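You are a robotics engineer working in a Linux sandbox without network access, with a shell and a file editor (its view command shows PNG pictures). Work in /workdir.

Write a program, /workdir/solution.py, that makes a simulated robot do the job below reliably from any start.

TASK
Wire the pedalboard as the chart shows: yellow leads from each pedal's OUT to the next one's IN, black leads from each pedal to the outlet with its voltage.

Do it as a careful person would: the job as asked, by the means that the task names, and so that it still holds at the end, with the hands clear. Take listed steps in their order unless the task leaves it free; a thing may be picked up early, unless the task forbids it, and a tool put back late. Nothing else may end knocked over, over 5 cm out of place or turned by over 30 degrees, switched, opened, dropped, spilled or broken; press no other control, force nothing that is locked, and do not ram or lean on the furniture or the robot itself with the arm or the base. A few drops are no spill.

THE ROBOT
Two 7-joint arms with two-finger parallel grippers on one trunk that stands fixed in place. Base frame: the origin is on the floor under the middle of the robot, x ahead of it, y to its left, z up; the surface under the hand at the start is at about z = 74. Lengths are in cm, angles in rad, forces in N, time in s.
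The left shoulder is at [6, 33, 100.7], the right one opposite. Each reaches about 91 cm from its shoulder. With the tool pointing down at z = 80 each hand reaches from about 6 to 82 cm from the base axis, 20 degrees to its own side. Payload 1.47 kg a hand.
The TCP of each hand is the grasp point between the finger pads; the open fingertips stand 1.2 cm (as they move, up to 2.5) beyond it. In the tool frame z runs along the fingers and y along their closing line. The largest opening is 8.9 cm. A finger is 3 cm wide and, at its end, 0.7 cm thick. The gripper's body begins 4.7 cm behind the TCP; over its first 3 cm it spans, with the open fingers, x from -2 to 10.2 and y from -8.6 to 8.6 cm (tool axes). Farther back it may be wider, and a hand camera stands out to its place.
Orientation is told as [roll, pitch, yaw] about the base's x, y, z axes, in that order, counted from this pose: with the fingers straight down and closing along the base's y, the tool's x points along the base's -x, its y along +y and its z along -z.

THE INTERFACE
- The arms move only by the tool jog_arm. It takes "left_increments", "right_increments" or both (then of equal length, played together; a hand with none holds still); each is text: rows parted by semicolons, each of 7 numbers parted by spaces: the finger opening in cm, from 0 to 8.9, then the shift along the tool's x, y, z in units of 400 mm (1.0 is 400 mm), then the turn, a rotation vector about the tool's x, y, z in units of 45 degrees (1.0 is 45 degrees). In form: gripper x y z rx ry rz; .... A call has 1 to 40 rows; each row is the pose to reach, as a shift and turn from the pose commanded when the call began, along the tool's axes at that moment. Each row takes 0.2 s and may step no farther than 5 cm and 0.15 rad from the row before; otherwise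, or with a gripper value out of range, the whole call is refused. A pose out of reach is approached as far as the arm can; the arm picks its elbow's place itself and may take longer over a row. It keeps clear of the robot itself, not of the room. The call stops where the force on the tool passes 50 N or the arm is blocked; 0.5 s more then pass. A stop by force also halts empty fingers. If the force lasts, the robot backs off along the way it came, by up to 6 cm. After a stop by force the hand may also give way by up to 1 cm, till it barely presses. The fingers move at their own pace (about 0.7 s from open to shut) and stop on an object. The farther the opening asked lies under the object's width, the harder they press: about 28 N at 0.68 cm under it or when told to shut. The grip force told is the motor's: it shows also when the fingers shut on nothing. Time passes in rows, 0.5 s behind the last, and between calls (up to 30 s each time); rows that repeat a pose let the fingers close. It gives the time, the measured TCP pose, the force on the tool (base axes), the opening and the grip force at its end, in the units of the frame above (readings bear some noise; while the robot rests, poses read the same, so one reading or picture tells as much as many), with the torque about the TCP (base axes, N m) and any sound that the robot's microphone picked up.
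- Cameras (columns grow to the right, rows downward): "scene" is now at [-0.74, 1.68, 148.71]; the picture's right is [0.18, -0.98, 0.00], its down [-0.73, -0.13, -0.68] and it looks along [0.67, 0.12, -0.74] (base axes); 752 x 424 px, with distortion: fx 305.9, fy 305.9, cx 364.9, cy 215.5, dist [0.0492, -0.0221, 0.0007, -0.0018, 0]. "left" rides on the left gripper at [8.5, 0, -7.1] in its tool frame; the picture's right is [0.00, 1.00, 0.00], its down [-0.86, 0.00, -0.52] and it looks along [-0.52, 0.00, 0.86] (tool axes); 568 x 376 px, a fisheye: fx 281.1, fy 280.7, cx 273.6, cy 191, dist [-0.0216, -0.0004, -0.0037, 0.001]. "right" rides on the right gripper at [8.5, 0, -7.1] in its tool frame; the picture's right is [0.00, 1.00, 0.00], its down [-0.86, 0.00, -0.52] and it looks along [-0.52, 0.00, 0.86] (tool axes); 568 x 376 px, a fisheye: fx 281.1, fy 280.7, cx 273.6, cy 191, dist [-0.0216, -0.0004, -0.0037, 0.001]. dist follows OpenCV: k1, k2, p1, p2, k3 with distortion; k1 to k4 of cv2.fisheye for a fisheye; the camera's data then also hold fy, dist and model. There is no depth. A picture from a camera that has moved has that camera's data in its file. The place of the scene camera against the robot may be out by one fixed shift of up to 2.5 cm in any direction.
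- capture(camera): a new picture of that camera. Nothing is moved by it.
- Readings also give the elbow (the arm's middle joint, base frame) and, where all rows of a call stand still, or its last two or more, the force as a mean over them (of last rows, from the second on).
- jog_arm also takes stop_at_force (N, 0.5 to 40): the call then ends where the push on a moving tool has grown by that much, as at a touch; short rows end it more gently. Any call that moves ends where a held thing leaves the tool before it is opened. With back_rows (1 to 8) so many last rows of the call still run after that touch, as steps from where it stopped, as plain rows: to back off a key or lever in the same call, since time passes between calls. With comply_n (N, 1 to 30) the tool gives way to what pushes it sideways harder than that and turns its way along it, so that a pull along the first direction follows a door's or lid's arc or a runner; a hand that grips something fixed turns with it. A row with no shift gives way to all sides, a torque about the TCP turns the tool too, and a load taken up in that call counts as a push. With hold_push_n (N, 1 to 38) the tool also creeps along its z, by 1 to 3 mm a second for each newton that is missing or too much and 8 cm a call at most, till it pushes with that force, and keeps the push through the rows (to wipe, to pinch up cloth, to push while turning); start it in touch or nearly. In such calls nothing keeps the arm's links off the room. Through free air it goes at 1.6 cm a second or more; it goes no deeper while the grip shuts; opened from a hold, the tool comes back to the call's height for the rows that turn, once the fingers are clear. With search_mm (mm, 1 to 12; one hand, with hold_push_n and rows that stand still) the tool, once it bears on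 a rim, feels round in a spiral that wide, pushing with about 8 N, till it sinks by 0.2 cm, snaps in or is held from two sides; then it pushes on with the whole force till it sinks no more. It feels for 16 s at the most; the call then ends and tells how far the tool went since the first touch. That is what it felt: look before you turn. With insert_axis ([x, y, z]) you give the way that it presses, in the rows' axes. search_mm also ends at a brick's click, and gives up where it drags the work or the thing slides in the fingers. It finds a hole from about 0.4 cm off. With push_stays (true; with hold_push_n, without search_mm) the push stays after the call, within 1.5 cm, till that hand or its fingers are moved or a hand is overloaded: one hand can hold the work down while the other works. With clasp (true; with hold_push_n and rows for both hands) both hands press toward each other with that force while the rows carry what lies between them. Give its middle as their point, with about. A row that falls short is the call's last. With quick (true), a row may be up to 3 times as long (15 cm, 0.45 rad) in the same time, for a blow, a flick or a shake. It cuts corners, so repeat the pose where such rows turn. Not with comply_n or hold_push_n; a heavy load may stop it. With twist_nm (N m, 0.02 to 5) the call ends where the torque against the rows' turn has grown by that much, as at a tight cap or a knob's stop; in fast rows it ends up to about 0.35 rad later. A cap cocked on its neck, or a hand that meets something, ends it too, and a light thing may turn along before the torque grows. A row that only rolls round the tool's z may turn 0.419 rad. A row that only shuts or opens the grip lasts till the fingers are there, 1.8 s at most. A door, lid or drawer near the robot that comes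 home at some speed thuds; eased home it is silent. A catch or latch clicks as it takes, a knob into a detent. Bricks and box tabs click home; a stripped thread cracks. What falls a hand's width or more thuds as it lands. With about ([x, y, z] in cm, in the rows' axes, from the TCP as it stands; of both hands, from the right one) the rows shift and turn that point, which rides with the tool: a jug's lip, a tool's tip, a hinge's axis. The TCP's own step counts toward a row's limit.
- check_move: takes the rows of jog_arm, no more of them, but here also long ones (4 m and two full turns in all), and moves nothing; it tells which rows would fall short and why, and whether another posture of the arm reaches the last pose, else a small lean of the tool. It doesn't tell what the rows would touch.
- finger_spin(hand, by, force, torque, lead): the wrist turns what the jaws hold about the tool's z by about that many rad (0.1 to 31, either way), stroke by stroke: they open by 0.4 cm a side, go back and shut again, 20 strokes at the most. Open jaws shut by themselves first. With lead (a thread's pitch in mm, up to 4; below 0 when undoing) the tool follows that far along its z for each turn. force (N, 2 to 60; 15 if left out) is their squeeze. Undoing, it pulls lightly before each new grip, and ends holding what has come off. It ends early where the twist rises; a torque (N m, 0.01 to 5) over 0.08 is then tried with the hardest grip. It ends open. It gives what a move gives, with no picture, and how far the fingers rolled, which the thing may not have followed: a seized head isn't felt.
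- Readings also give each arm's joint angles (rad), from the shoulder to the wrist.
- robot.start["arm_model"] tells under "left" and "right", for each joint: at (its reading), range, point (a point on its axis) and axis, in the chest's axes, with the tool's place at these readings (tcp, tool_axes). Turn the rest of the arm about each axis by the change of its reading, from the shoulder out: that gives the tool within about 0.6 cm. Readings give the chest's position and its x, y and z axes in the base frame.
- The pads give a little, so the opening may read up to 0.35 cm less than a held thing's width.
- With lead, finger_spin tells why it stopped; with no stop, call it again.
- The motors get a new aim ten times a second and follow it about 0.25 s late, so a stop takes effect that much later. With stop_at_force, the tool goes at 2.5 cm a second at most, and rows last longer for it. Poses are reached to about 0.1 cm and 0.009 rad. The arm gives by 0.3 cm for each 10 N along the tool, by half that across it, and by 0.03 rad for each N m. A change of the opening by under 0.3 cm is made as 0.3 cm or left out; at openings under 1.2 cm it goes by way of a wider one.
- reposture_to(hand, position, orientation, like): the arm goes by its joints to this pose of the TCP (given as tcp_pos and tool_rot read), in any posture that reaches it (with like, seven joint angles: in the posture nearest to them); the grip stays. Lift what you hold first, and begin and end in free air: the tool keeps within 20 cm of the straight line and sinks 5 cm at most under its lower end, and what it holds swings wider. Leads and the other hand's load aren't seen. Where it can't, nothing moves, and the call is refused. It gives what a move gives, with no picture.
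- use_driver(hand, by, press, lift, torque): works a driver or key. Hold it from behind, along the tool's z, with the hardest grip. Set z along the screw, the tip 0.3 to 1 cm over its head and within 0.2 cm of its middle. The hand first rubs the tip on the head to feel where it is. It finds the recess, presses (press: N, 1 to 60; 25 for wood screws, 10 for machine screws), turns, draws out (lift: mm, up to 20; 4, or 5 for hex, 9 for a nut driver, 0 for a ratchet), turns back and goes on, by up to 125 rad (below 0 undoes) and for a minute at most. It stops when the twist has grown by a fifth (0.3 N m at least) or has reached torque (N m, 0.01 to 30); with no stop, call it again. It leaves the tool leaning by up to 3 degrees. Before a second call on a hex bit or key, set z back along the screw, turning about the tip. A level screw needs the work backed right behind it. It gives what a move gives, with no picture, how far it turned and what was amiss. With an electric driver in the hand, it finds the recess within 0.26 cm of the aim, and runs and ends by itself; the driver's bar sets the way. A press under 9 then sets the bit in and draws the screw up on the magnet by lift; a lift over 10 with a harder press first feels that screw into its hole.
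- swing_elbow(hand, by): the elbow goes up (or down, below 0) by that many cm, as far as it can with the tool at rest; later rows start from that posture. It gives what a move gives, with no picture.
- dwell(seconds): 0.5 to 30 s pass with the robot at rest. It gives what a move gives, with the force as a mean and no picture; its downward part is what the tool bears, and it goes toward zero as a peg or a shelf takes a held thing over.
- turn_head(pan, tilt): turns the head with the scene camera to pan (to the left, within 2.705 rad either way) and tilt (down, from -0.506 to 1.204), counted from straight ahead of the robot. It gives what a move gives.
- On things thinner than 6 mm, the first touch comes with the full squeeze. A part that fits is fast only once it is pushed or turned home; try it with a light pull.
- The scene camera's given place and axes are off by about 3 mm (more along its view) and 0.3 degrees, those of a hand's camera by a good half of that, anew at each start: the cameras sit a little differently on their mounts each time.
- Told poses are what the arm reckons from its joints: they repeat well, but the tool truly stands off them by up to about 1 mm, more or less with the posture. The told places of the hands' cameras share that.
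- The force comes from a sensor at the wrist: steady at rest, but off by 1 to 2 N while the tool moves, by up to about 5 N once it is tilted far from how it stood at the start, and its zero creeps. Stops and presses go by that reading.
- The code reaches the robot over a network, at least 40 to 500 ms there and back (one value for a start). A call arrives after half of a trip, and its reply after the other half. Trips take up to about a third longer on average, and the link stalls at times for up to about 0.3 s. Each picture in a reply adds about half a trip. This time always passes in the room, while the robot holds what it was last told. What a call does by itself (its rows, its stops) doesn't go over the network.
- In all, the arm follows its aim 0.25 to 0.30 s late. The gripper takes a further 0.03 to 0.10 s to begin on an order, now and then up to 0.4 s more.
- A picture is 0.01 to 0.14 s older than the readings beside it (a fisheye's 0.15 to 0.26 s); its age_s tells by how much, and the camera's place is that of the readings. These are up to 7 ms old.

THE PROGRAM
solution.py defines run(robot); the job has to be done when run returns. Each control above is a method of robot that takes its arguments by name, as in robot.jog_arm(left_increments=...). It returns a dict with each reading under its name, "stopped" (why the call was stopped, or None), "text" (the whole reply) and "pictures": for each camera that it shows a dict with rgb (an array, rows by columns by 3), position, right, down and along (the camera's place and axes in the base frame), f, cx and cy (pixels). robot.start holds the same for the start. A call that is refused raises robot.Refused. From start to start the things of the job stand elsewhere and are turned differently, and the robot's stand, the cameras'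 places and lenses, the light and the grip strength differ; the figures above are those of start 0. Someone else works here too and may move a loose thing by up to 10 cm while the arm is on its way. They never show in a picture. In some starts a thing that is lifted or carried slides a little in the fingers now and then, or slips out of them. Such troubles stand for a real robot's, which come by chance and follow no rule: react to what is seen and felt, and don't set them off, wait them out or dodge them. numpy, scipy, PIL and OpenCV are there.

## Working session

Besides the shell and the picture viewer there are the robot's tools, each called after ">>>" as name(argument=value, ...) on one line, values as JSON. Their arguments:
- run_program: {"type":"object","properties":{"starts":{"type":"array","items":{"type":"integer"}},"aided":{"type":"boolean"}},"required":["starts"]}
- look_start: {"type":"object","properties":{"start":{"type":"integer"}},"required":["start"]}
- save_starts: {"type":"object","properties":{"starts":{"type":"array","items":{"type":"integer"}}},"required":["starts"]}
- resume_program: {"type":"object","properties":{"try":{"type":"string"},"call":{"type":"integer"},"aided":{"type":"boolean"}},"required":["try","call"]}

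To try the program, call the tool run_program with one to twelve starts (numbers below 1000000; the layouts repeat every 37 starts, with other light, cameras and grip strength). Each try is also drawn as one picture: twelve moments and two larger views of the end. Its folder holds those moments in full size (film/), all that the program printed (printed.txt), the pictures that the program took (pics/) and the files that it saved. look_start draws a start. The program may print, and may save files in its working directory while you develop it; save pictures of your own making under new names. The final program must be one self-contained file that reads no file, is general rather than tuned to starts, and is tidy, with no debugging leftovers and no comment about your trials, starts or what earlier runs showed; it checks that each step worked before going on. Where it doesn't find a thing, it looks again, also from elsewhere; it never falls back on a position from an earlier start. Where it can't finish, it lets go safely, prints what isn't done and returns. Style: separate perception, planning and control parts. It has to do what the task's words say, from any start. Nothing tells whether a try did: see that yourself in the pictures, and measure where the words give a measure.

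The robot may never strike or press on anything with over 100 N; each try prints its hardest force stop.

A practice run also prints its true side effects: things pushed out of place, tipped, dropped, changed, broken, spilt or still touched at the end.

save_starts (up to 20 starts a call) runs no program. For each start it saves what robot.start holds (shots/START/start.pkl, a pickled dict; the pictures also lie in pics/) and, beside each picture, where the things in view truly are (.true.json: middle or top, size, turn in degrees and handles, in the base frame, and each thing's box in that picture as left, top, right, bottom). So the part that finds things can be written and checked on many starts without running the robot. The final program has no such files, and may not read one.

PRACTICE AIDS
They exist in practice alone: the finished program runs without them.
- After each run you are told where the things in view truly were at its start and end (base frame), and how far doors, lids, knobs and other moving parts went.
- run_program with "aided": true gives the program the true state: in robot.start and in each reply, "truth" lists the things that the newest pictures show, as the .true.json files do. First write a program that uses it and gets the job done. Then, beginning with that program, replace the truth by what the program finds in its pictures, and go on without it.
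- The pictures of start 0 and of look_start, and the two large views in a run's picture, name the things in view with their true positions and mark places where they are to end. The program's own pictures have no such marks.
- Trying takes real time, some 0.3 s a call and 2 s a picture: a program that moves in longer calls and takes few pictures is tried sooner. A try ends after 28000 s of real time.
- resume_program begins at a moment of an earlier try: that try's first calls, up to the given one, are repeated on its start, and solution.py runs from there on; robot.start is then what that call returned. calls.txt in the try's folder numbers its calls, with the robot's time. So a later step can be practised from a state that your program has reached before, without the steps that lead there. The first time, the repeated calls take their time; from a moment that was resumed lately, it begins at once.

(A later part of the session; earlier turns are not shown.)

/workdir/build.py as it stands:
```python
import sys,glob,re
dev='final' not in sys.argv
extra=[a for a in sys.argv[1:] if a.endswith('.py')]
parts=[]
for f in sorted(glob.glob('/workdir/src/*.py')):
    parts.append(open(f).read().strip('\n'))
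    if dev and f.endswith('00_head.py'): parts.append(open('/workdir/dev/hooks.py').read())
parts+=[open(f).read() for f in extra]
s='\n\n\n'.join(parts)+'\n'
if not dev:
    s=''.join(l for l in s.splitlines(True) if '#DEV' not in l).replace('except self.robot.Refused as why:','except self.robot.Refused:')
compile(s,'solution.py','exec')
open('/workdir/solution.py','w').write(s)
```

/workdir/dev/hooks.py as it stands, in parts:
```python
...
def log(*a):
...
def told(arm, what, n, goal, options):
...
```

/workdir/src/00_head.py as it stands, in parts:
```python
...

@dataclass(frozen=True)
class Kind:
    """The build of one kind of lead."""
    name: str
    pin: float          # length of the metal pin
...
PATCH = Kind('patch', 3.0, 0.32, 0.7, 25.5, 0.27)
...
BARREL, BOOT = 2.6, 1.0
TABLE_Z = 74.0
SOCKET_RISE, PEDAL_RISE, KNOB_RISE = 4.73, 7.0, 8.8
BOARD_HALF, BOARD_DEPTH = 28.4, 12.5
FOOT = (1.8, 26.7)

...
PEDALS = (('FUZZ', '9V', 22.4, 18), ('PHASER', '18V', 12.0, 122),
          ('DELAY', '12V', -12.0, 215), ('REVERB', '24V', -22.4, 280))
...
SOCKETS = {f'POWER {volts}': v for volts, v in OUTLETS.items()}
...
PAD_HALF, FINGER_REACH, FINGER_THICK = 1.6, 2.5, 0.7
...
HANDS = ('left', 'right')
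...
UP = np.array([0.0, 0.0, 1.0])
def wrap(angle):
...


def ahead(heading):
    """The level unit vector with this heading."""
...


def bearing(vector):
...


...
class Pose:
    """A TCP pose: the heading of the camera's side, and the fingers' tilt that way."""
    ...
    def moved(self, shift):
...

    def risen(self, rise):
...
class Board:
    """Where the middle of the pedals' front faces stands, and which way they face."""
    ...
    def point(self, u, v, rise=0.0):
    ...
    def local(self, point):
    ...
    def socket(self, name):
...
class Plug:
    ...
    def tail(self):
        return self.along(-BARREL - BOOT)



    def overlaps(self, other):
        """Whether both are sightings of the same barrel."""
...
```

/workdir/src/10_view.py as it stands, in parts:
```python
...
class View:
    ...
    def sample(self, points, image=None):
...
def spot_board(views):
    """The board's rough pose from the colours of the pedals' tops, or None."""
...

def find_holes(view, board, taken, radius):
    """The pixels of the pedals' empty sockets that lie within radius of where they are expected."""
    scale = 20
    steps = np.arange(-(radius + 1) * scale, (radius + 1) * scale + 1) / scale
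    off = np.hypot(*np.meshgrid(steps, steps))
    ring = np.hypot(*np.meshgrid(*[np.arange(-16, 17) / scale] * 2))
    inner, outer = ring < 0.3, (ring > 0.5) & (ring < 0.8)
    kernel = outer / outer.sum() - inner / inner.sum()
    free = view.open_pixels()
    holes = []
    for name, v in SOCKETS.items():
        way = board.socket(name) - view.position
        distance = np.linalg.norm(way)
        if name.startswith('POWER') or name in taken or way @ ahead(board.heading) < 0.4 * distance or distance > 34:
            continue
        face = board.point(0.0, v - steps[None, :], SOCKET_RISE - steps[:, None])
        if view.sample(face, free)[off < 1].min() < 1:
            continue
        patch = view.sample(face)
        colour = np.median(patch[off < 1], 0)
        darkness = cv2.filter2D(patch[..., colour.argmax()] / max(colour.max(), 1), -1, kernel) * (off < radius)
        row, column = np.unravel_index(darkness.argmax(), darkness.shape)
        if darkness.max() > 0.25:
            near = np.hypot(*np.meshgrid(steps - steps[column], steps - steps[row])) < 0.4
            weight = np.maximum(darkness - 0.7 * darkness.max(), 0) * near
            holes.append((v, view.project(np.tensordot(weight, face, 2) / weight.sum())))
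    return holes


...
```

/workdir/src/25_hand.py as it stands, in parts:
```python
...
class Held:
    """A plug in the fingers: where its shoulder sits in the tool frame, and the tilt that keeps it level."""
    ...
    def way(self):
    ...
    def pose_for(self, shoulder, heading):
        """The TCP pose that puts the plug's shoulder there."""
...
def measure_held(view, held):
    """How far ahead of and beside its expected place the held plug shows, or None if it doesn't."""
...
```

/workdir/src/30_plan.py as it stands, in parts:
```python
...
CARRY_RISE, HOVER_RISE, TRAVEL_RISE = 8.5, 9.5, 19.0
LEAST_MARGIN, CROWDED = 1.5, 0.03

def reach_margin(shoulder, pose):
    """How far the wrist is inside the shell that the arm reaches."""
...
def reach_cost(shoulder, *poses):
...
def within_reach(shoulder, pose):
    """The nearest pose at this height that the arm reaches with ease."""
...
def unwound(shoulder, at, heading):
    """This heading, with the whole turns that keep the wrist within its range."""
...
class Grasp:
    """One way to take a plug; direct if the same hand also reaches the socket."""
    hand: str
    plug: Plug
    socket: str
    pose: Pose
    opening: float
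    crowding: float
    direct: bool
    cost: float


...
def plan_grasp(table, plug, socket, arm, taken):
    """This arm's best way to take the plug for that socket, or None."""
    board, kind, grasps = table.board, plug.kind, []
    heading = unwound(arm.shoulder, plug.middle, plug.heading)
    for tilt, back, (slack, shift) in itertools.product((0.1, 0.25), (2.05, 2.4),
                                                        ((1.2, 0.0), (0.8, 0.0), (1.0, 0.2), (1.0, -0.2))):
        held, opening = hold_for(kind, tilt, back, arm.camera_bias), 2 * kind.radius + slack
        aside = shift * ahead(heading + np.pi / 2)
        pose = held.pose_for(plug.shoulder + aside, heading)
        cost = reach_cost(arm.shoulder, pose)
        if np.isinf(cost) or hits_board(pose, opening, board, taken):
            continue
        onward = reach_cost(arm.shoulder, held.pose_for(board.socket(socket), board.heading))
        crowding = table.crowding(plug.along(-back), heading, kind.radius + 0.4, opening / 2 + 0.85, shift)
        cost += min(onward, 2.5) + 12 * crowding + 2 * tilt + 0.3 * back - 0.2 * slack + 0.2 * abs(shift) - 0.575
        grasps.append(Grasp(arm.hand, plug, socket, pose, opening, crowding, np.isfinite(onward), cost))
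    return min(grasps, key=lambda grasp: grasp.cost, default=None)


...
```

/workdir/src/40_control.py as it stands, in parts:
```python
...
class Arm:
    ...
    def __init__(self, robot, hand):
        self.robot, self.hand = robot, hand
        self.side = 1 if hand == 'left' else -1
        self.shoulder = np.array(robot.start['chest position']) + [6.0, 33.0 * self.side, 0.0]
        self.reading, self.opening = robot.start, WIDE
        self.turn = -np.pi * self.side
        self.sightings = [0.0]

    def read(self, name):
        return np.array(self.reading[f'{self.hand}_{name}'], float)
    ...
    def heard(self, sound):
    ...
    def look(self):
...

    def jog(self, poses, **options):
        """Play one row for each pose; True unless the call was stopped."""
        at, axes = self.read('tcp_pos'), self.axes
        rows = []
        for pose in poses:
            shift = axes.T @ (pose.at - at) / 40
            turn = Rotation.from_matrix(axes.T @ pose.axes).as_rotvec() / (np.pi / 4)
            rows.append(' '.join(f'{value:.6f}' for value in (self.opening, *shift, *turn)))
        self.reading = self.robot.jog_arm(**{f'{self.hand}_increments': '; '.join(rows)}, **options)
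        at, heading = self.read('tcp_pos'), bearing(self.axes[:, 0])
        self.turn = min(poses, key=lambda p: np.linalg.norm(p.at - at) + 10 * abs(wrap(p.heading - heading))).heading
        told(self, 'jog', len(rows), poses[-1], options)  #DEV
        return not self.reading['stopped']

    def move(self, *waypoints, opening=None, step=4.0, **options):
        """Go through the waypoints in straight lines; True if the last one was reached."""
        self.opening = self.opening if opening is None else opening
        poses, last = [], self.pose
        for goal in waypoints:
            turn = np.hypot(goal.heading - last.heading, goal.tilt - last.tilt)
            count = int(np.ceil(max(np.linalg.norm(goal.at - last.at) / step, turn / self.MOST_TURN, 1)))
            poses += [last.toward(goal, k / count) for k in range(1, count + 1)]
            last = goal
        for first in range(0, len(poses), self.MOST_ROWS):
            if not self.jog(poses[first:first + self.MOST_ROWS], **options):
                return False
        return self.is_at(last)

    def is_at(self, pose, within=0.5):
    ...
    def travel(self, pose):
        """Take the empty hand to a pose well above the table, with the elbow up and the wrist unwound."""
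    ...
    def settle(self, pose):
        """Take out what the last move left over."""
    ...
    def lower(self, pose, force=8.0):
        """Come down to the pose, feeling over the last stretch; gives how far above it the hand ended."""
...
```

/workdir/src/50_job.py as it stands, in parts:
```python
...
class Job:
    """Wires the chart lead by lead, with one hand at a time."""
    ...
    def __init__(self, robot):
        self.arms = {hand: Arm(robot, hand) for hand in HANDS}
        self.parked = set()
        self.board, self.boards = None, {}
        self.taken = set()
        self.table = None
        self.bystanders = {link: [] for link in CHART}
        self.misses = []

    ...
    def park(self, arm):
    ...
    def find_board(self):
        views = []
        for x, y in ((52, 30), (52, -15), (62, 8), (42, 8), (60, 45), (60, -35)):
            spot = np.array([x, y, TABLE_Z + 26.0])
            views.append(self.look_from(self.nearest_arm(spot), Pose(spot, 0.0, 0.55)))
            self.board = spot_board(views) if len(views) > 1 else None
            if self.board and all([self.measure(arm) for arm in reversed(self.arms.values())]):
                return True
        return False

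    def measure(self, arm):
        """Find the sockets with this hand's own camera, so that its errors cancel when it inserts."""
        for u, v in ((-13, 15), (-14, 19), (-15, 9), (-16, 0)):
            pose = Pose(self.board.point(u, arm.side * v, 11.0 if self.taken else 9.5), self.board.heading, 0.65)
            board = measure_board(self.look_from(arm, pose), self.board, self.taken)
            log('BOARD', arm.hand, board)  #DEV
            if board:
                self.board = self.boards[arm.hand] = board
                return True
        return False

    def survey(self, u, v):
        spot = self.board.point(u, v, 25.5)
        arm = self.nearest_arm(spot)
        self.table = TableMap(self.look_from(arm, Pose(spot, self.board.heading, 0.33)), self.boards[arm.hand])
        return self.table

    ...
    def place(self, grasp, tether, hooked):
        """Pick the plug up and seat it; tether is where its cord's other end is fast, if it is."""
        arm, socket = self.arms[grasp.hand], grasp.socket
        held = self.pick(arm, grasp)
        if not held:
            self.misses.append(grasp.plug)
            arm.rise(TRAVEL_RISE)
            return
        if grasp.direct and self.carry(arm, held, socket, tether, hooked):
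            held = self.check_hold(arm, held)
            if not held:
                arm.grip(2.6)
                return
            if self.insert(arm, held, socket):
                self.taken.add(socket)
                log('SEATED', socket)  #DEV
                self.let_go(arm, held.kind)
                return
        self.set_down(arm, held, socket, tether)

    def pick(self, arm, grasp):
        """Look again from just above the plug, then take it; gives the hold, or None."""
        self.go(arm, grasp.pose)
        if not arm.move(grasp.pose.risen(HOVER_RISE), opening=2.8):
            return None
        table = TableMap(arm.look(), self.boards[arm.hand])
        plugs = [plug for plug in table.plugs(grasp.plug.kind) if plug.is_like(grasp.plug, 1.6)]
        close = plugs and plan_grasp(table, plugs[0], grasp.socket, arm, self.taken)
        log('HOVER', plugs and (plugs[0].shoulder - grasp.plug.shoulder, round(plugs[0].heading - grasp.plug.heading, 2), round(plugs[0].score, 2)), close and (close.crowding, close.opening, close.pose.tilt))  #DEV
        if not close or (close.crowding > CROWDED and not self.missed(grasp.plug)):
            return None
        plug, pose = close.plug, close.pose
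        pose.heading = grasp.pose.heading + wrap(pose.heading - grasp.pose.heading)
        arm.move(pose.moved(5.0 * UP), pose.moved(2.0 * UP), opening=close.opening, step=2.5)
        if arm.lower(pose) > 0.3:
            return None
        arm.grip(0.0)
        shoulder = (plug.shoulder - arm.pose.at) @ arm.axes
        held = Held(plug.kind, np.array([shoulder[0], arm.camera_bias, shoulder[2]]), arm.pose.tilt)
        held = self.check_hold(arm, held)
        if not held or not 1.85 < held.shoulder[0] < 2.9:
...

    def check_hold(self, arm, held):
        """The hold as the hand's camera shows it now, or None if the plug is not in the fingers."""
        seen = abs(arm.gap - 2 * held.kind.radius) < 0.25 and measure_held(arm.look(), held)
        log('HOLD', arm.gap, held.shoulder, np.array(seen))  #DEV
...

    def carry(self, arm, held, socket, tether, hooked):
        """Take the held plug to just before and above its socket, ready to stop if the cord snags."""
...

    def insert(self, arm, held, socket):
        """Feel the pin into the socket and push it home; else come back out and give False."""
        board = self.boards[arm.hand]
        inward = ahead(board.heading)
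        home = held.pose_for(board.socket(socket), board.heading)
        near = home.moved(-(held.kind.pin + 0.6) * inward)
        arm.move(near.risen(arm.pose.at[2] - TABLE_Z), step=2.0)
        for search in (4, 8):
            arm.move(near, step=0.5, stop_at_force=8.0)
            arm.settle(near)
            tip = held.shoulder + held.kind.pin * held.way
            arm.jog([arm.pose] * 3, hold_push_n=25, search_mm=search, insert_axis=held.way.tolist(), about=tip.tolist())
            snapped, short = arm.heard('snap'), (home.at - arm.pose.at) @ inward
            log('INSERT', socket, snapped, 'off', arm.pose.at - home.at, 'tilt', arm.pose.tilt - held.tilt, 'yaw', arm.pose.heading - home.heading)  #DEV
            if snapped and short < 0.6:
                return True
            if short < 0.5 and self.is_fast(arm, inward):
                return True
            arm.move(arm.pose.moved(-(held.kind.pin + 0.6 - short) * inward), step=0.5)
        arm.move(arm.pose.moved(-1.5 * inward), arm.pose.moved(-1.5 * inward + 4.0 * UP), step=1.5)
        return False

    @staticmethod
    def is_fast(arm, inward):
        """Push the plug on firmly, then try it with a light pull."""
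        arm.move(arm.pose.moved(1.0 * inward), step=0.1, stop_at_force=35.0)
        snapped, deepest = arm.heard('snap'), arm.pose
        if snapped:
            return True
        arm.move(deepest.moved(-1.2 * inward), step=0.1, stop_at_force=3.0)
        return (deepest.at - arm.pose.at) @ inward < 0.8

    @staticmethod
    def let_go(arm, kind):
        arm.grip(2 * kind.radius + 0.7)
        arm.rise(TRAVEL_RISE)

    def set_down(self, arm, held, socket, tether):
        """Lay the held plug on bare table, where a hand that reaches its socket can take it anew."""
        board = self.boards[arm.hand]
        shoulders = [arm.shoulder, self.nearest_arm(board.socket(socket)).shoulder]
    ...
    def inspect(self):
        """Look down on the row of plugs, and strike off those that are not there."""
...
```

```bash
cd /workdir; cp -r src v/src_run012; python - <<'E'
import re
def sub(path,old,new,count=1):
    s=open(path).read(); assert old in s,(path,old[:60]); open(path,'w').write(s.replace(old,new,count))
def between(path,a,b,new):
    s=open(path).read(); i=s.index(a); j=s.index(b,i) if b else len(s); open(path,'w').write(s[:i]+new+s[j:])

sub('src/00_head.py','''SOCKET_RISE, PEDAL_RISE, KNOB_RISE = 4.73, 7.0, 8.8
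BOARD_HALF, BOARD_DEPTH = 28.4, 12.5
''','''BOARD_RISE, SOCKET_RISE, PEDAL_RISE, KNOB_RISE = 3.0, 4.73, 7.0, 8.8
BOARD_HALF, BOARD_DEPTH = 28.4, 12.5
PEDAL_HALF, PEDAL_DEPTH = 4.6, 11.8
''')
sub('src/00_head.py','''        return self.along(-BARREL - BOOT)



''','''        return self.along(-BARREL - BOOT)

''')
sub('src/00_head.py','''

@dataclass(frozen=True)
class Link:''','''
# Bare places (u, v) on the tops, clear of the knobs and footswitches.
BARE_TOPS = ([(4.0, v) for v in np.linspace(-4.2, 4.2, 7)]
             + [(8.0, pedal[2] + side) for pedal in PEDALS for side in (-2.9, 2.9)])


@dataclass(frozen=True)
class Link:''')

between('src/10_view.py','def find_holes',None,'''def pedal_outline(middle, camera_u, camera_v):
    """Places on a pedal's outline as seen from there: u, v, rise and the way out."""
    places = []
    for v in middle + np.linspace(-3.2, 3.2, 5):
        places += [(0.0, v, PEDAL_RISE if camera_u > 0 else BOARD_RISE, -1, 0), (PEDAL_DEPTH, v, PEDAL_RISE, 1, 0)]
    for side in (-1, 1):
        if side * (camera_v - middle) < PEDAL_HALF:
            places += [(u, middle + side * PEDAL_HALF, PEDAL_RISE, 0, side) for u in (1.0, 1.8, 7.0, 8.5, 10.0)]
    return places


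def find_edges(view, board, radius):
    """Where each pedal's colour ends: the places on the outlines, each with how far out the edge shows."""
    steps = np.arange(-radius - 0.6, radius + 0.6, 0.02)
    out, along = np.meshgrid(steps, np.linspace(-0.6, 0.6, 9))
    frame, edges = np.ones(view.rgb.shape[:2], np.float32), []
    for _, _, middle, hue in PEDALS:
        colour = view.rgb @ np.float32(np.cos(np.radians(hue - np.array([0, 120, 240]))) / 1.5)
        for u, v, rise, du, dv in pedal_outline(middle, *board.local(view.position)):
            strip = board.point(u + du * out + dv * along, v + dv * out + du * along, rise)
            profile = np.percentile(view.sample(strip, colour), 65, axis=0)
            shown = ndimage.minimum_filter1d(view.sample(strip, frame).min(0) > 0.99, 41) & (abs(steps) < radius)
            drop = -12.5 * ndimage.gaussian_filter1d(profile, 5, order=1) * shown
            inside = ndimage.uniform_filter1d(profile, 25, origin=12)[drop.argmax()]
            if inside > 8 and drop.max() > max(6, 0.3 * inside):
                edges.append((u, v, rise, du, dv, steps[drop.argmax()]))
    return np.reshape(edges, (-1, 6)).T


def fit_board(view, board):
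    """The board's pose as this view shows the pedals' outlines, given a rough one; None if it doesn't."""
    for radius in (2.5, 0.7):
        u, v, rise, du, dv, out = find_edges(view, board, radius)
        if len(out) < 5:
            return None
        camera_u, camera_v = board.local(view.position)
        slope = (du * (u - camera_u) + dv * (v - camera_v)) / (view.position[2] - TABLE_Z - rise)
        effect, weight = np.c_[du, dv, dv * u - du * v], 1 / (1 + slope ** 2)
        fit = least_squares(lambda q: np.r_[(effect @ q - out) * weight, q[2]], np.zeros(3), loss='cauchy',
                            f_scale=0.07, x_scale=[1, 1, 0.05])
        board = Board(*board.point(*fit.x[:2])[:2], board.heading + fit.x[2])
    good = abs(fit.fun[:-1]) < 0.2
    return board if good[du != 0].sum() >= 3 and good[dv != 0].sum() >= 2 else None
''')

sub('src/30_plan.py','''@dataclass
class Grasp:''','''def plan_steadying(board, socket, shoulder):
    """Poses, best first, at which the hand of this shoulder bears on a bare top while the other works at the socket."""
    poses = []
    for u, v in BARE_TOPS:
        apart, touch = np.sign(shoulder[1]) * (v - SOCKETS[socket]), board.point(u, v, PEDAL_RISE)
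        for tilt in np.arange(0.1, 0.9, 0.1) if apart > HANDS_APART else ():
            pose = Pose(touch, bearing(touch - shoulder), tilt)
            pose = pose.moved(-pose.axes @ [-1.2, 0.0, FINGER_REACH])
            if reach_margin(shoulder, pose.moved(5.0 * UP)) > 3.0:
                poses.append((0.1 * apart + 0.6 * max(18.0 - apart, 0) + 2 * tilt, pose))
                break
    return [pose for _, pose in sorted(poses, key=lambda pair: pair[0])]


@dataclass
class Grasp:''')
sub('src/30_plan.py','LEAST_MARGIN, CROWDED = 1.5, 0.03','LEAST_MARGIN, CROWDED, HANDS_APART = 1.5, 0.03, 16.4')
sub('src/30_plan.py','''    heading = unwound(arm.shoulder, plug.middle, plug.heading)
''','''    heading = unwound(arm.shoulder, plug.middle, plug.heading)
    steadied = 0.0 if plan_steadying(board, socket, arm.shoulder * [1, -1, 1]) else np.inf
''')
sub('src/30_plan.py','onward = reach_cost(','onward = steadied + reach_cost(')
sub('src/30_plan.py','direct if the same hand also reaches the socket','direct if the same hand can also seat it')

p='src/40_control.py'
sub(p,"        self.sightings = [0.0]\n","        self.sightings = [0.0]\n        self.aim = None\n")
between(p,'    def jog(self','    def move(self','''    def play(self, targets, **options):
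        """Play one row for each target (place, axes); True unless the call was stopped."""
        at, axes = self.aim or (self.read('tcp_pos'), self.axes)
        rows = []
        for place, turned in targets:
            shift = axes.T @ (place - at) / 40
            turn = Rotation.from_matrix(axes.T @ turned).as_rotvec() / (np.pi / 4)
            rows.append(' '.join(f'{value:.6f}' for value in (self.opening, *shift, *turn)))
        self.reading = self.robot.jog_arm(**{f'{self.hand}_increments': '; '.join(rows)}, **options)
        self.aim = None
        return not self.reading['stopped']

    def jog(self, poses, **options):
        """Play one row for each pose; True unless the call was stopped."""
        whole = self.play([(pose.at, pose.axes) for pose in poses], **options)
        at, heading = self.read('tcp_pos'), bearing(self.axes[:, 0])
        self.turn = min(poses, key=lambda p: np.linalg.norm(p.at - at) + 10 * abs(wrap(p.heading - heading))).heading
        told(self, 'jog', len(rows := poses), poses[-1], options)  #DEV
        return whole

    def nudge(self, shift, turn=(0.0, 0.0, 0.0), pivot=(0.0, 0.0, 0.0)):
        """Shift the aim, which a loaded arm falls short of, and turn it about a pivot beside the TCP."""
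        at, axes = self.aim or (self.read('tcp_pos'), self.axes)
        aim = at + shift - np.cross(turn, pivot), Rotation.from_rotvec(turn).as_matrix() @ axes
        if self.play([aim, aim]):
            self.aim = aim
        told(self, 'nudge', 2, Pose(aim[0], 0.0), {})  #DEV

    def relax(self):
        """Stop pushing, and stay in place."""
        if self.aim:
            self.jog([self.pose] * 2)

''')
sub(p,'> 0.06:','> 0.1:')
s=open(p).read()
s=s.rstrip('\n')+'''

    def bear_on(self, pose, force, backward):
        """Touch down at the pose with shut fingers, then press with this force, drawing a little backward."""
        self.move(pose.moved(3.0 * UP), opening=0.0)
        rest = self.read('force')
        if abs(self.lower(pose.moved(-0.7 * UP), 4.0) - 0.7) > 0.6:
            return False
        drift = 0.2 * (backward - ahead(pose.heading))
        depth, sink, slip = 0.0, 0.9, 0.0
        for _ in range(6):
            self.nudge(sink * (drift - UP) + slip)
            borne = self.read('force') - rest
            log('  BEAR', borne, sink)  #DEV
            if borne[2] > 0.9 * force:
                break
            depth += sink
            sink = min(depth * (force / max(borne[2], 1.0) - 1), 1.3)
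            slip = (borne - borne[2] * (UP - 0.35 * backward)) / 40
        return borne[2] > 0.5 * force

    def push_home(self, home, way, pin, pivot, rest):
        """Push the entered plug on in small steps, giving way to side loads, until it snaps in."""
        for _ in range(16):
            force, torque = self.read('force') - rest[0], self.read('torque') - rest[1]
            push, short = -force @ way, (home - self.pose.at) @ way
            couple = torque - np.cross(pivot / 100, force)
            log('  PUSH', short, force, couple, self.gap)  #DEV
            if self.heard('snap') or short < -0.8 or push > (35.0 if short < pin - 0.2 else 12.0):
                break
            self.nudge(0.45 * way + (force + push * way) / 60, 0.04 * (couple - (couple @ way) * way), pivot)
        snapped = self.heard('snap')
        self.relax()
        return snapped
'''
open(p,'w').write(s)

p='src/50_job.py'
sub(p,"self.board, self.boards = None, {}","self.board = None")
between(p,"            self.board = spot_board(views)","    def survey(",'''            rough = spot_board(views) if len(views) > 1 else None
            if rough and any([self.track_board(view, rough) for view in views]):
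                return True
        return False

    def track_board(self, view, guess=None):
        """Take the board's pose from this view, if it shows it."""
        board = fit_board(view, guess or self.board)
        log('BOARD', board and np.array([board.x, board.y, 100 * board.heading]))  #DEV
        self.board = board or self.board
        return bool(board)

''')
s=open(p).read().replace('self.boards[arm.hand]','self.board'); open(p,'w').write(s)
between(p,"        if grasp.direct and self.carry(","    def pick(",'''        if grasp.direct and self.carry(arm, held, socket, tether, hooked):
            view = arm.look()
            held = self.check_hold(arm, held, view)
            if not held:
                self.let_go(arm, grasp.plug.kind)
                return
            if self.track_board(view) and self.insert(arm, held, socket):
                return
        self.set_down(arm, held, socket, tether)

''')
sub(p,"held = self.check_hold(arm, held)\n        if not held or not 1.85","held = self.check_hold(arm, held, arm.look())\n        if not held or not 1.85")
sub(p,'''    def check_hold(self, arm, held):
        """The hold as the hand's camera shows it now, or None if the plug is not in the fingers."""
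        seen = abs(arm.gap - 2 * held.kind.radius) < 0.25 and measure_held(arm.look(), held)''','''    @staticmethod
    def check_hold(arm, held, view):
        """The hold as this view of the hand's camera shows it, or None if the plug is not in the fingers."""
        seen = abs(arm.gap - 2 * held.kind.radius) < 0.25 and measure_held(view, held)''')
between(p,"    def insert(self","    @staticmethod\n    def let_go",'''    def insert(self, arm, held, socket):
        """Seat the held plug while the other hand holds the board down; False if it is still in the fingers."""
        helper = next(other for other in self.arms.values() if other is not arm)
        seated = self.steady(helper, socket) and self.seat(arm, held, socket)
        if seated:
            self.taken.add(socket)
            log('SEATED', socket)  #DEV
            self.let_go(arm, held.kind)
        self.park(helper)
        return seated

    def steady(self, helper, socket):
        self.parked.discard(helper.hand)
        for pose in plan_steadying(self.board, socket, helper.shoulder)[:2]:
            log('STEADY', np.array(self.board.local(pose.at)), pose.heading, pose.tilt)  #DEV
            helper.rise(TRAVEL_RISE)
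            helper.travel(within_reach(helper.shoulder, pose.risen(TRAVEL_RISE)))
            if helper.bear_on(pose, 32.0, -ahead(self.board.heading)):
                return True
        return False

    def seat(self, arm, held, socket):
        """Feel the pin into the socket and push it home; else come back out and give False."""
        board, pin = self.board, held.kind.pin
        inward, home = ahead(board.heading), held.pose_for(board.socket(socket), board.heading)
        near = home.moved(-(pin + 0.6) * inward)
        pivot = home.axes @ (held.shoulder + 0.6 * pin * held.way)

        def short():
            return (home.at - arm.pose.at) @ inward

        arm.move(near.risen(arm.pose.at[2] - TABLE_Z), step=2.0)
        for search in (4, 8):
            arm.move(near, step=0.5, stop_at_force=8.0)
            arm.settle(near)
            if not arm.is_at(near):
                break
            rest = arm.read('force'), arm.read('torque')
            arm.move(home.moved(-0.4 * pin * inward), step=0.2, stop_at_force=7.0)
            if short() > pin - 0.3 and not arm.heard('snap'):
                arm.jog([arm.pose] * 3, hold_push_n=9, search_mm=search, insert_axis=held.way.tolist(),
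                        about=(held.shoulder + pin * held.way).tolist())
            snapped = arm.push_home(home.at, inward, pin, pivot, rest)
            log('INSERT', socket, snapped, 'off', arm.pose.at - home.at, 'tilt', arm.pose.tilt - held.tilt, 'yaw', arm.pose.heading - home.heading)  #DEV
            if snapped:
                return True
            for _ in range(3):
                if short() < pin + 0.3:
                    arm.move(arm.pose.moved(-(pin + 0.7 - short()) * inward), step=0.3)
        arm.move(arm.pose.moved(-1.5 * inward), arm.pose.moved(-1.5 * inward + 4.0 * UP), step=1.5)
        return False

''')
E
cat > dev/e10.py <<'E'
def run(robot):
    J=Job(robot); arm=min(J.arms.values(),key=lambda a:a.gap); arm.opening=0.0; arm.turn=0.0
    J.parked={h for h in HANDS if h!=arm.hand}
    J.board=Board(54.3,12.9,-0.004); arm.sightings=[-0.12]
    held=Held(PATCH,np.array([1.98,-0.11,2.19]),0.1)
    view=arm.look(); held=J.check_hold(arm,held,view); J.track_board(view)
    J.insert(arm,held,'PHASER IN')
    J.inspect()
E
python build.py dev/e10.py; sed -n 28,38p runs/012_start26/log.txt | cut -c1-120
```

```text
  23 l jog1 t37 r52 [39.04 28.64 76.68] err [0.   0.   0.01] h2.13/2.13 tilt0.103 F [-0.2  0.2  0.3] gap 1.41 q [ 0.1  0
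  [shot 6 call 24]
HOLD 1.41 [1.98 0.   2.2 ] [-0.   -0.22]
CARRY hooked False
  25 l jog40 t46 r82 [44.97 28.2  84.44] err [ 0.01 -0.02 -0.04] h-0.00/-0.00 tilt0.103 F [ 0.4 -0.4 -0.3] gap 1.41 q [ 
  26 l jog3 t47 r86 [46.45 28.14 84.5 ] err [ 0.01 -0.08  0.02] h-0.01/-0.00 tilt0.103 F [ 0.6 -0.3 -0.2] gap 1.41 q [ 0
  [shot 7 call 27]
HOLD 1.41 [ 1.98 -0.11  2.19] [ 0.06 -0.02]
  28 l jog1 t48 r90 [48.33 28.25 84.46] err [-0.04  0.05 -0.04] h0.00/-0.00 tilt0.101 F [ 0.6 -0.3 -0.3] gap 1.41 q [ 0.
  29 l jog8 t51 r99 [48.4  28.17 80.66] err [ 0.03 -0.03 -0.05] h-0.00/-0.00 tilt0.103 F [ 0.6 -0.4 -0.1] gap 1.41 q [ 0
  30 l jog1 t52 r101 [48.42 28.19 80.78] err [ 0.05 -0.01  0.07] h-0.01/-0.00 tilt0.101 F [ 0.5 -0.4 -0.2] gap 1.41 q [ 
```

```bash
cd /workdir && ls && wc -l src/*.py && cat build.py && cat dev/hooks.py && cat dev/e10.py
```

```text
build.py
dev
mont.py
pics
runs
shots
solution.py
src
start0
stats.py
v
  171 src/00_head.py
  142 src/10_view.py
  181 src/20_table.py
   56 src/25_hand.py
  197 src/30_plan.py
  167 src/40_control.py
  357 src/50_job.py
 1271 total
import sys,glob,re
dev='final' not in sys.argv
extra=[a for a in sys.argv[1:] if a.endswith('.py')]
parts=[]
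for f in sorted(glob.glob('/workdir/src/*.py')):
    parts.append(open(f).read().strip('\n'))
    if dev and f.endswith('00_head.py'): parts.append(open('/workdir/dev/hooks.py').read())
parts+=[open(f).read() for f in extra]
s='\n\n\n'.join(parts)+'\n'
if not dev:
    s=''.join(l for l in s.splitlines(True) if '#DEV' not in l).replace('except self.robot.Refused as why:','except self.robot.Refused:')
compile(s,'solution.py','exec')
open('/workdir/solution.py','w').write(s)
import pickle, time, os
np.set_printoptions(precision=2, suppress=True, linewidth=220)
_N = [0]; _T0 = time.time(); _CALLS=[0]
def log(*a):
    a = [f'{x:.2f}' if isinstance(x, (float, np.floating)) else x for x in a]
    print(*a, file=open('log.txt', 'a'))
def keep(arm, picture):
    _CALLS[0]+=1
    p = dict(picture); p['cam'] = arm.hand
    p['state'] = {k: v for k, v in arm.reading.items() if k not in ('pictures', 'arm_model')}
    pickle.dump(p, open(f'shot{_N[0]:03d}.pkl', 'wb')); log(f'  [shot {_N[0]} call {_CALLS[0]}]'); _N[0] += 1
def told(arm, what, n, goal, options):
    _CALLS[0]+=1
    r = arm.reading; p = arm.pose
    extra = [l[:110] for l in r['text'].splitlines() if 'heard' in l or 'went since' in l]
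    log(f'  {_CALLS[0]} {arm.hand[0]} {what}{n} t{r["t"]:.0f} r{time.time()-_T0:.0f}', p.at, 'err', p.at - goal.at, f'h{p.heading:.2f}/{goal.heading:.2f} tilt{p.tilt:.3f}',
        'F', arm.read('force').round(1), 'gap', arm.gap, 'q', arm.read('joint angles').round(1), ','.join(options), (r['stopped'] or '')[:90], *extra)
def run(robot):
    J=Job(robot); arm=min(J.arms.values(),key=lambda a:a.gap); arm.opening=0.0; arm.turn=0.0
    J.parked={h for h in HANDS if h!=arm.hand}
    J.board=Board(54.3,12.9,-0.004); arm.sightings=[-0.12]
    held=Held(PATCH,np.array([1.98,-0.11,2.19]),0.1)
    view=arm.look(); held=J.check_hold(arm,held,view); J.track_board(view)
    J.insert(arm,held,'PHASER IN')
    J.inspect()
```

```bash
cd /workdir && cat src/00_head.py src/10_view.py
```

```text
"""Wire a pedalboard: three yellow patch leads and four black power leads.

Lengths are in cm and angles in rad, in the robot's base frame. The board's own
frame has u into the pedals' front faces and v along them, to the left.
A plug is held by its barrel with the hand camera over its pin.
"""
import functools
import itertools
from dataclasses import dataclass

import cv2
import numpy as np
from scipy import ndimage
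from scipy.optimize import least_squares
from scipy.spatial.transform import Rotation

# ------------------------------------------------------------------ the things


@dataclass(frozen=True)
class Kind:
    """The build of one kind of lead."""
    name: str
    pin: float          # length of the metal pin
    pin_radius: float
    radius: float       # of the barrel
    cord: float         # length from boot to boot
    cord_radius: float


PATCH = Kind('patch', 3.0, 0.32, 0.7, 25.5, 0.27)
POWER = Kind('power', 1.0, 0.275, 0.6, 32.0, 0.18)
BARREL, BOOT = 2.6, 1.0

TABLE_Z = 74.0
BOARD_RISE, SOCKET_RISE, PEDAL_RISE, KNOB_RISE = 3.0, 4.73, 7.0, 8.8
BOARD_HALF, BOARD_DEPTH = 28.4, 12.5
PEDAL_HALF, PEDAL_DEPTH = 4.6, 11.8
FOOT = (1.8, 26.7)

# The pedals in signal order: name, supply, place along the board, hue of the case.
PEDALS = (('FUZZ', '9V', 22.4, 18), ('PHASER', '18V', 12.0, 122),
          ('DELAY', '12V', -12.0, 215), ('REVERB', '24V', -22.4, 280))
OUTLETS = {'9V': 4.65, '18V': 1.55, '12V': -1.55, '24V': -4.65}
SOCKETS = {f'POWER {volts}': v for volts, v in OUTLETS.items()}
for _name, _volts, _v, _ in PEDALS:
    SOCKETS.update({f'{_name} IN': _v + 3.2, f'{_name} {_volts}': _v, f'{_name} OUT': _v - 3.2})

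# Bare places (u, v) on the tops, clear of the knobs and footswitches.
BARE_TOPS = ([(4.0, v) for v in np.linspace(-4.2, 4.2, 7)]
             + [(8.0, pedal[2] + side) for pedal in PEDALS for side in (-2.9, 2.9)])


@dataclass(frozen=True)
class Link:
    """One lead of the chart."""
    kind: Kind
    sockets: tuple

    @property
    def place(self):
        return np.mean([SOCKETS[socket] for socket in self.sockets])


# The power leads go from the outside in, so that no cord hangs before an outlet still to be used.
CHART = ([Link(PATCH, (f'{a[0]} OUT', f'{b[0]} IN')) for a, b in zip(PEDALS, PEDALS[1:])]
         + [Link(POWER, (f'{PEDALS[k][0]} {PEDALS[k][1]}', f'POWER {PEDALS[k][1]}')) for k in (0, 1, 3, 2)])

# The gripper, in its tool frame.
PAD_HALF, FINGER_REACH, FINGER_THICK = 1.6, 2.5, 0.7
WIDE = 8.9
HANDS = ('left', 'right')

# -------------------------------------------------------------------- geometry

TOOL_DOWN = np.diag([-1.0, 1.0, -1.0])
UP = np.array([0.0, 0.0, 1.0])


def wrap(angle):
    return (angle + np.pi) % (2 * np.pi) - np.pi


def ahead(heading):
    """The level unit vector with this heading."""
    return np.stack(np.broadcast_arrays(np.cos(heading), np.sin(heading), 0.0), -1)


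def bearing(vector):
    return np.arctan2(vector[..., 1], vector[..., 0])


def tool_axes(roll_pitch_yaw):
    return Rotation.from_euler('xyz', roll_pitch_yaw).as_matrix() @ TOOL_DOWN


@dataclass
class Pose:
    """A TCP pose: the heading of the camera's side, and the fingers' tilt that way."""
    at: np.ndarray
    heading: float
    tilt: float = 0.0

    @property
    def axes(self):
        return tool_axes([0.0, self.tilt, self.heading + np.pi])

    def moved(self, shift):
        return Pose(self.at + shift, self.heading, self.tilt)

    def risen(self, rise):
        return Pose(np.r_[self.at[:2], TABLE_Z + rise], self.heading, self.tilt)

    def toward(self, other, share):
        return Pose(*(a + share * (b - a) for a, b in ((self.at, other.at), (self.heading, other.heading),
                                                       (self.tilt, other.tilt))))


@dataclass
class Board:
    """Where the middle of the pedals' front faces stands, and which way they face."""
    x: float
    y: float
    heading: float

    def point(self, u, v, rise=0.0):
        c, s = np.cos(self.heading), np.sin(self.heading)
        return np.stack(np.broadcast_arrays(self.x + u * c - v * s, self.y + u * s + v * c, TABLE_Z + rise), -1)

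    def local(self, point):
        c, s = np.cos(self.heading), np.sin(self.heading)
        dx, dy = point[..., 0] - self.x, point[..., 1] - self.y
        return dx * c + dy * s, dy * c - dx * s

    def socket(self, name):
        return self.point(0.0, SOCKETS[name], SOCKET_RISE)

    def distance(self, point):
        """The level distance from the board's outline."""
        u, v = self.local(point)
        return np.hypot(np.maximum(np.maximum(-u, u - BOARD_DEPTH), 0), np.maximum(abs(v) - BOARD_HALF, 0))


@dataclass(eq=False)
class Plug:
    """A loose plug; its shoulder is where the pin leaves the barrel."""
    kind: Kind
    shoulder: np.ndarray
    heading: float
    score: float = 0.0
    range: float = 0.0

    def along(self, distance):
        return self.shoulder + np.multiply.outer(distance, ahead(self.heading))

    @property
    def middle(self):
        return self.along(-BARREL / 2)

    @property
    def tail(self):
        return self.along(-BARREL - BOOT)

    def overlaps(self, other):
        """Whether both are sightings of the same barrel."""
        way = (other.middle - self.middle)[:2]
        along = way @ ahead(self.heading)[:2]
        return abs(along) < 2.2 and way @ way - along ** 2 < 0.9 ** 2

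    def is_like(self, other, within=1.2):
        return np.linalg.norm(other.middle - self.middle) < within and abs(wrap(other.heading - self.heading)) < 0.5
# ------------------------------------------------------------------ perception


def box_corners(xs, ys, zs):
    return np.array(list(itertools.product(xs, ys, zs)), float)


def box_edges(corners, count=12):
    """Points on all lines between the corners, as a fisheye bends them."""
    share = np.linspace(0, 1, count)[:, None]
    return np.concatenate([a + share * (b - a) for a, b in itertools.combinations(corners, 2)])


class View:
    """One picture of a hand camera, with the hand's pose when it was taken."""

    def __init__(self, picture, tcp, axes, gap):
        self.rgb = np.asarray(picture['rgb'], np.float32)
        self.tcp, self.axes, self.gap = tcp, axes, gap
        self.position = np.array(picture['position'], float)
        u, _, vt = np.linalg.svd(np.array([picture['right'], picture['down'], picture['along']], float).T)
        self.rotation = u @ vt
        self.focal = np.array([picture['f'], picture.get('fy', picture['f'])])
        self.centre = np.array([picture['cx'], picture['cy']])
        self.dist = np.array(picture['dist'], float)

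    def _lens(self, theta):
        k, t2 = self.dist, theta * theta
        return 1 + t2 * (k[0] + t2 * (k[1] + t2 * (k[2] + t2 * k[3])))

    def project(self, points):
        q = (points - self.position) @ self.rotation
        off = np.hypot(q[..., 0], q[..., 1]) + 1e-9
        theta = np.minimum(np.arctan2(off, q[..., 2]), 1.5)
        return q[..., :2] * (theta * self._lens(theta) / off)[..., None] * self.focal + self.centre

    def rays(self, pixels):
        m = (pixels - self.centre) / self.focal
        off = np.hypot(m[..., 0], m[..., 1]) + 1e-9
        theta = off
        for _ in range(5):
            theta = off / self._lens(theta)
        return np.concatenate([m * (np.sin(theta) / off)[..., None], np.cos(theta)[..., None]], -1) @ self.rotation.T

    def flatten(self, points, z):
        """Where these points seem to lie on the level plane at z."""
        way = points - self.position
        return self.position + way * ((z - self.position[2]) / way[..., 2])[..., None]

    def sample(self, points, image=None):
        pixels = self.project(points).astype(np.float32)
        return cv2.remap(self.rgb if image is None else image, pixels[..., 0], pixels[..., 1], cv2.INTER_LINEAR)

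    def open_pixels(self):
        """The part of the picture inside the lens's circle that the gripper leaves free."""
        rows, columns = np.indices(self.rgb.shape[:2])
        free = (np.hypot(columns - self.centre[0], rows - self.centre[1]) < 1.0 * self.focal[0]).astype(np.uint8)
        half = self.gap / 2
        tip = FINGER_REACH - 1.3 * (max(self.gap - 3.0, 0.0) / (WIDE - 3.0)) ** 2
        parts = [box_corners((-2, 2.8), (-6, 6), (-7, -4.7))]
        for side in (-1, 1):
            parts.append(box_corners((-PAD_HALF, PAD_HALF), (side * half, side * (half + 1.3)), (tip - 4.2, tip)))
            parts.append(np.concatenate([
                box_corners((-1.3, 1.3), (side * half, side * (half + 1.9)), (tip - 3.9,)),
                box_corners((-1.3, 1.3), (side * half * 0.5, side * (half * 0.8 + 4.8)), (tip - 6.3, -6))]))
        for corners in parts:
            pixels = self.project(self.tcp + box_edges(corners, 4) @ self.axes.T)
            cv2.fillConvexPoly(free, cv2.convexHull(np.round(pixels).astype(np.int32)), 0)
        return cv2.erode(free, np.ones((11, 11), np.uint8), borderValue=0).astype(np.float32)


def level_grid(x0, x1, y0, y1, z, scale):
    xs, ys = np.arange(x0, x1, 1 / scale), np.arange(y0, y1, 1 / scale)
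    return np.stack(np.broadcast_arrays(xs[:, None], ys[None, :], z), -1)


def spot_board(views):
    """The board's rough pose from the colours of the pedals' tops, or None."""
    scale = 2
    grid = level_grid(35, 105, -50, 70, TABLE_Z + PEDAL_RISE, scale)
    cases = np.zeros((len(PEDALS), *grid.shape[:2]), np.float32)
    for view in views:
        hue, saturation, value = cv2.split(cv2.cvtColor(view.sample(grid) / 255, cv2.COLOR_RGB2HSV))
        for case, pedal, spread, least in zip(cases, PEDALS, (12, 30, 18, 25), (0.62, 0.35, 0.62, 0.35)):
            case[(abs((hue - pedal[3] + 180) % 360 - 180) < spread) & (saturation > least) & (value > 0.12)] = 1
    cases = [cv2.blur(case, (9 * scale + 1, 12 * scale + 1)) for case in cases]
    best, board = 1.2, None
    for heading in np.radians(np.arange(-30, 31, 1.5)):
        total = 0
        for case, pedal in zip(cases, PEDALS):
            dx, dy, _ = Board(0, 0, heading).point(5.5, pedal[2]) * scale
            total = total + cv2.warpAffine(case, np.float32([[1, 0, -dy], [0, 1, -dx]]), case.shape[::-1])
        total = cv2.GaussianBlur(total, (0, 0), 1.5)
        cell = np.unravel_index(total.argmax(), total.shape)
        if total[cell] > best:
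            best, board = total[cell], Board(*grid[cell][:2], heading)
    return board


def pedal_outline(middle, camera_u, camera_v):
    """Places on a pedal's outline as seen from there: u, v, rise and the way out."""
    places = []
    for v in middle + np.linspace(-3.2, 3.2, 5):
        places += [(0.0, v, PEDAL_RISE if camera_u > 0 else BOARD_RISE, -1, 0), (PEDAL_DEPTH, v, PEDAL_RISE, 1, 0)]
    for side in (-1, 1):
        if side * (camera_v - middle) < PEDAL_HALF:
            places += [(u, middle + side * PEDAL_HALF, PEDAL_RISE, 0, side) for u in (1.0, 1.8, 7.0, 8.5, 10.0)]
    return places


def find_edges(view, board, radius):
    """Where each pedal's colour ends: the places on the outlines, each with how far out the edge shows."""
    steps = np.arange(-radius - 0.6, radius + 0.6, 0.02)
    out, along = np.meshgrid(steps, np.linspace(-0.6, 0.6, 9))
    frame, edges = np.ones(view.rgb.shape[:2], np.float32), []
    for _, _, middle, hue in PEDALS:
        colour = view.rgb @ np.float32(np.cos(np.radians(hue - np.array([0, 120, 240]))) / 1.5)
        for u, v, rise, du, dv in pedal_outline(middle, *board.local(view.position)):
            strip = board.point(u + du * out + dv * along, v + dv * out + du * along, rise)
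            profile = np.percentile(view.sample(strip, colour), 65, axis=0)
            shown = ndimage.minimum_filter1d(view.sample(strip, frame).min(0) > 0.99, 41) & (abs(steps) < radius)
            drop = -12.5 * ndimage.gaussian_filter1d(profile, 5, order=1) * shown
            inside = ndimage.uniform_filter1d(profile, 25, origin=12)[drop.argmax()]
            if inside > 8 and drop.max() > max(6, 0.3 * inside):
                edges.append((u, v, rise, du, dv, steps[drop.argmax()]))
    return np.reshape(edges, (-1, 6)).T


def fit_board(view, board):
    """The board's pose as this view shows the pedals' outlines, given a rough one; None if it doesn't."""
    for radius in (2.5, 0.7):
        u, v, rise, du, dv, out = find_edges(view, board, radius)
        if len(out) < 5:
            return None
        camera_u, camera_v = board.local(view.position)
        slope = (du * (u - camera_u) + dv * (v - camera_v)) / (view.position[2] - TABLE_Z - rise)
        effect, weight = np.c_[du, dv, dv * u - du * v], 1 / (1 + slope ** 2)
        fit = least_squares(lambda q: np.r_[(effect @ q - out) * weight, q[2]], np.zeros(3), loss='cauchy',
                            f_scale=0.07, x_scale=[1, 1, 0.05])
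        board = Board(*board.point(*fit.x[:2])[:2], board.heading + fit.x[2])
    good = abs(fit.fun[:-1]) < 0.2
    return board if good[du != 0].sum() >= 3 and good[dv != 0].sum() >= 2 else None
```

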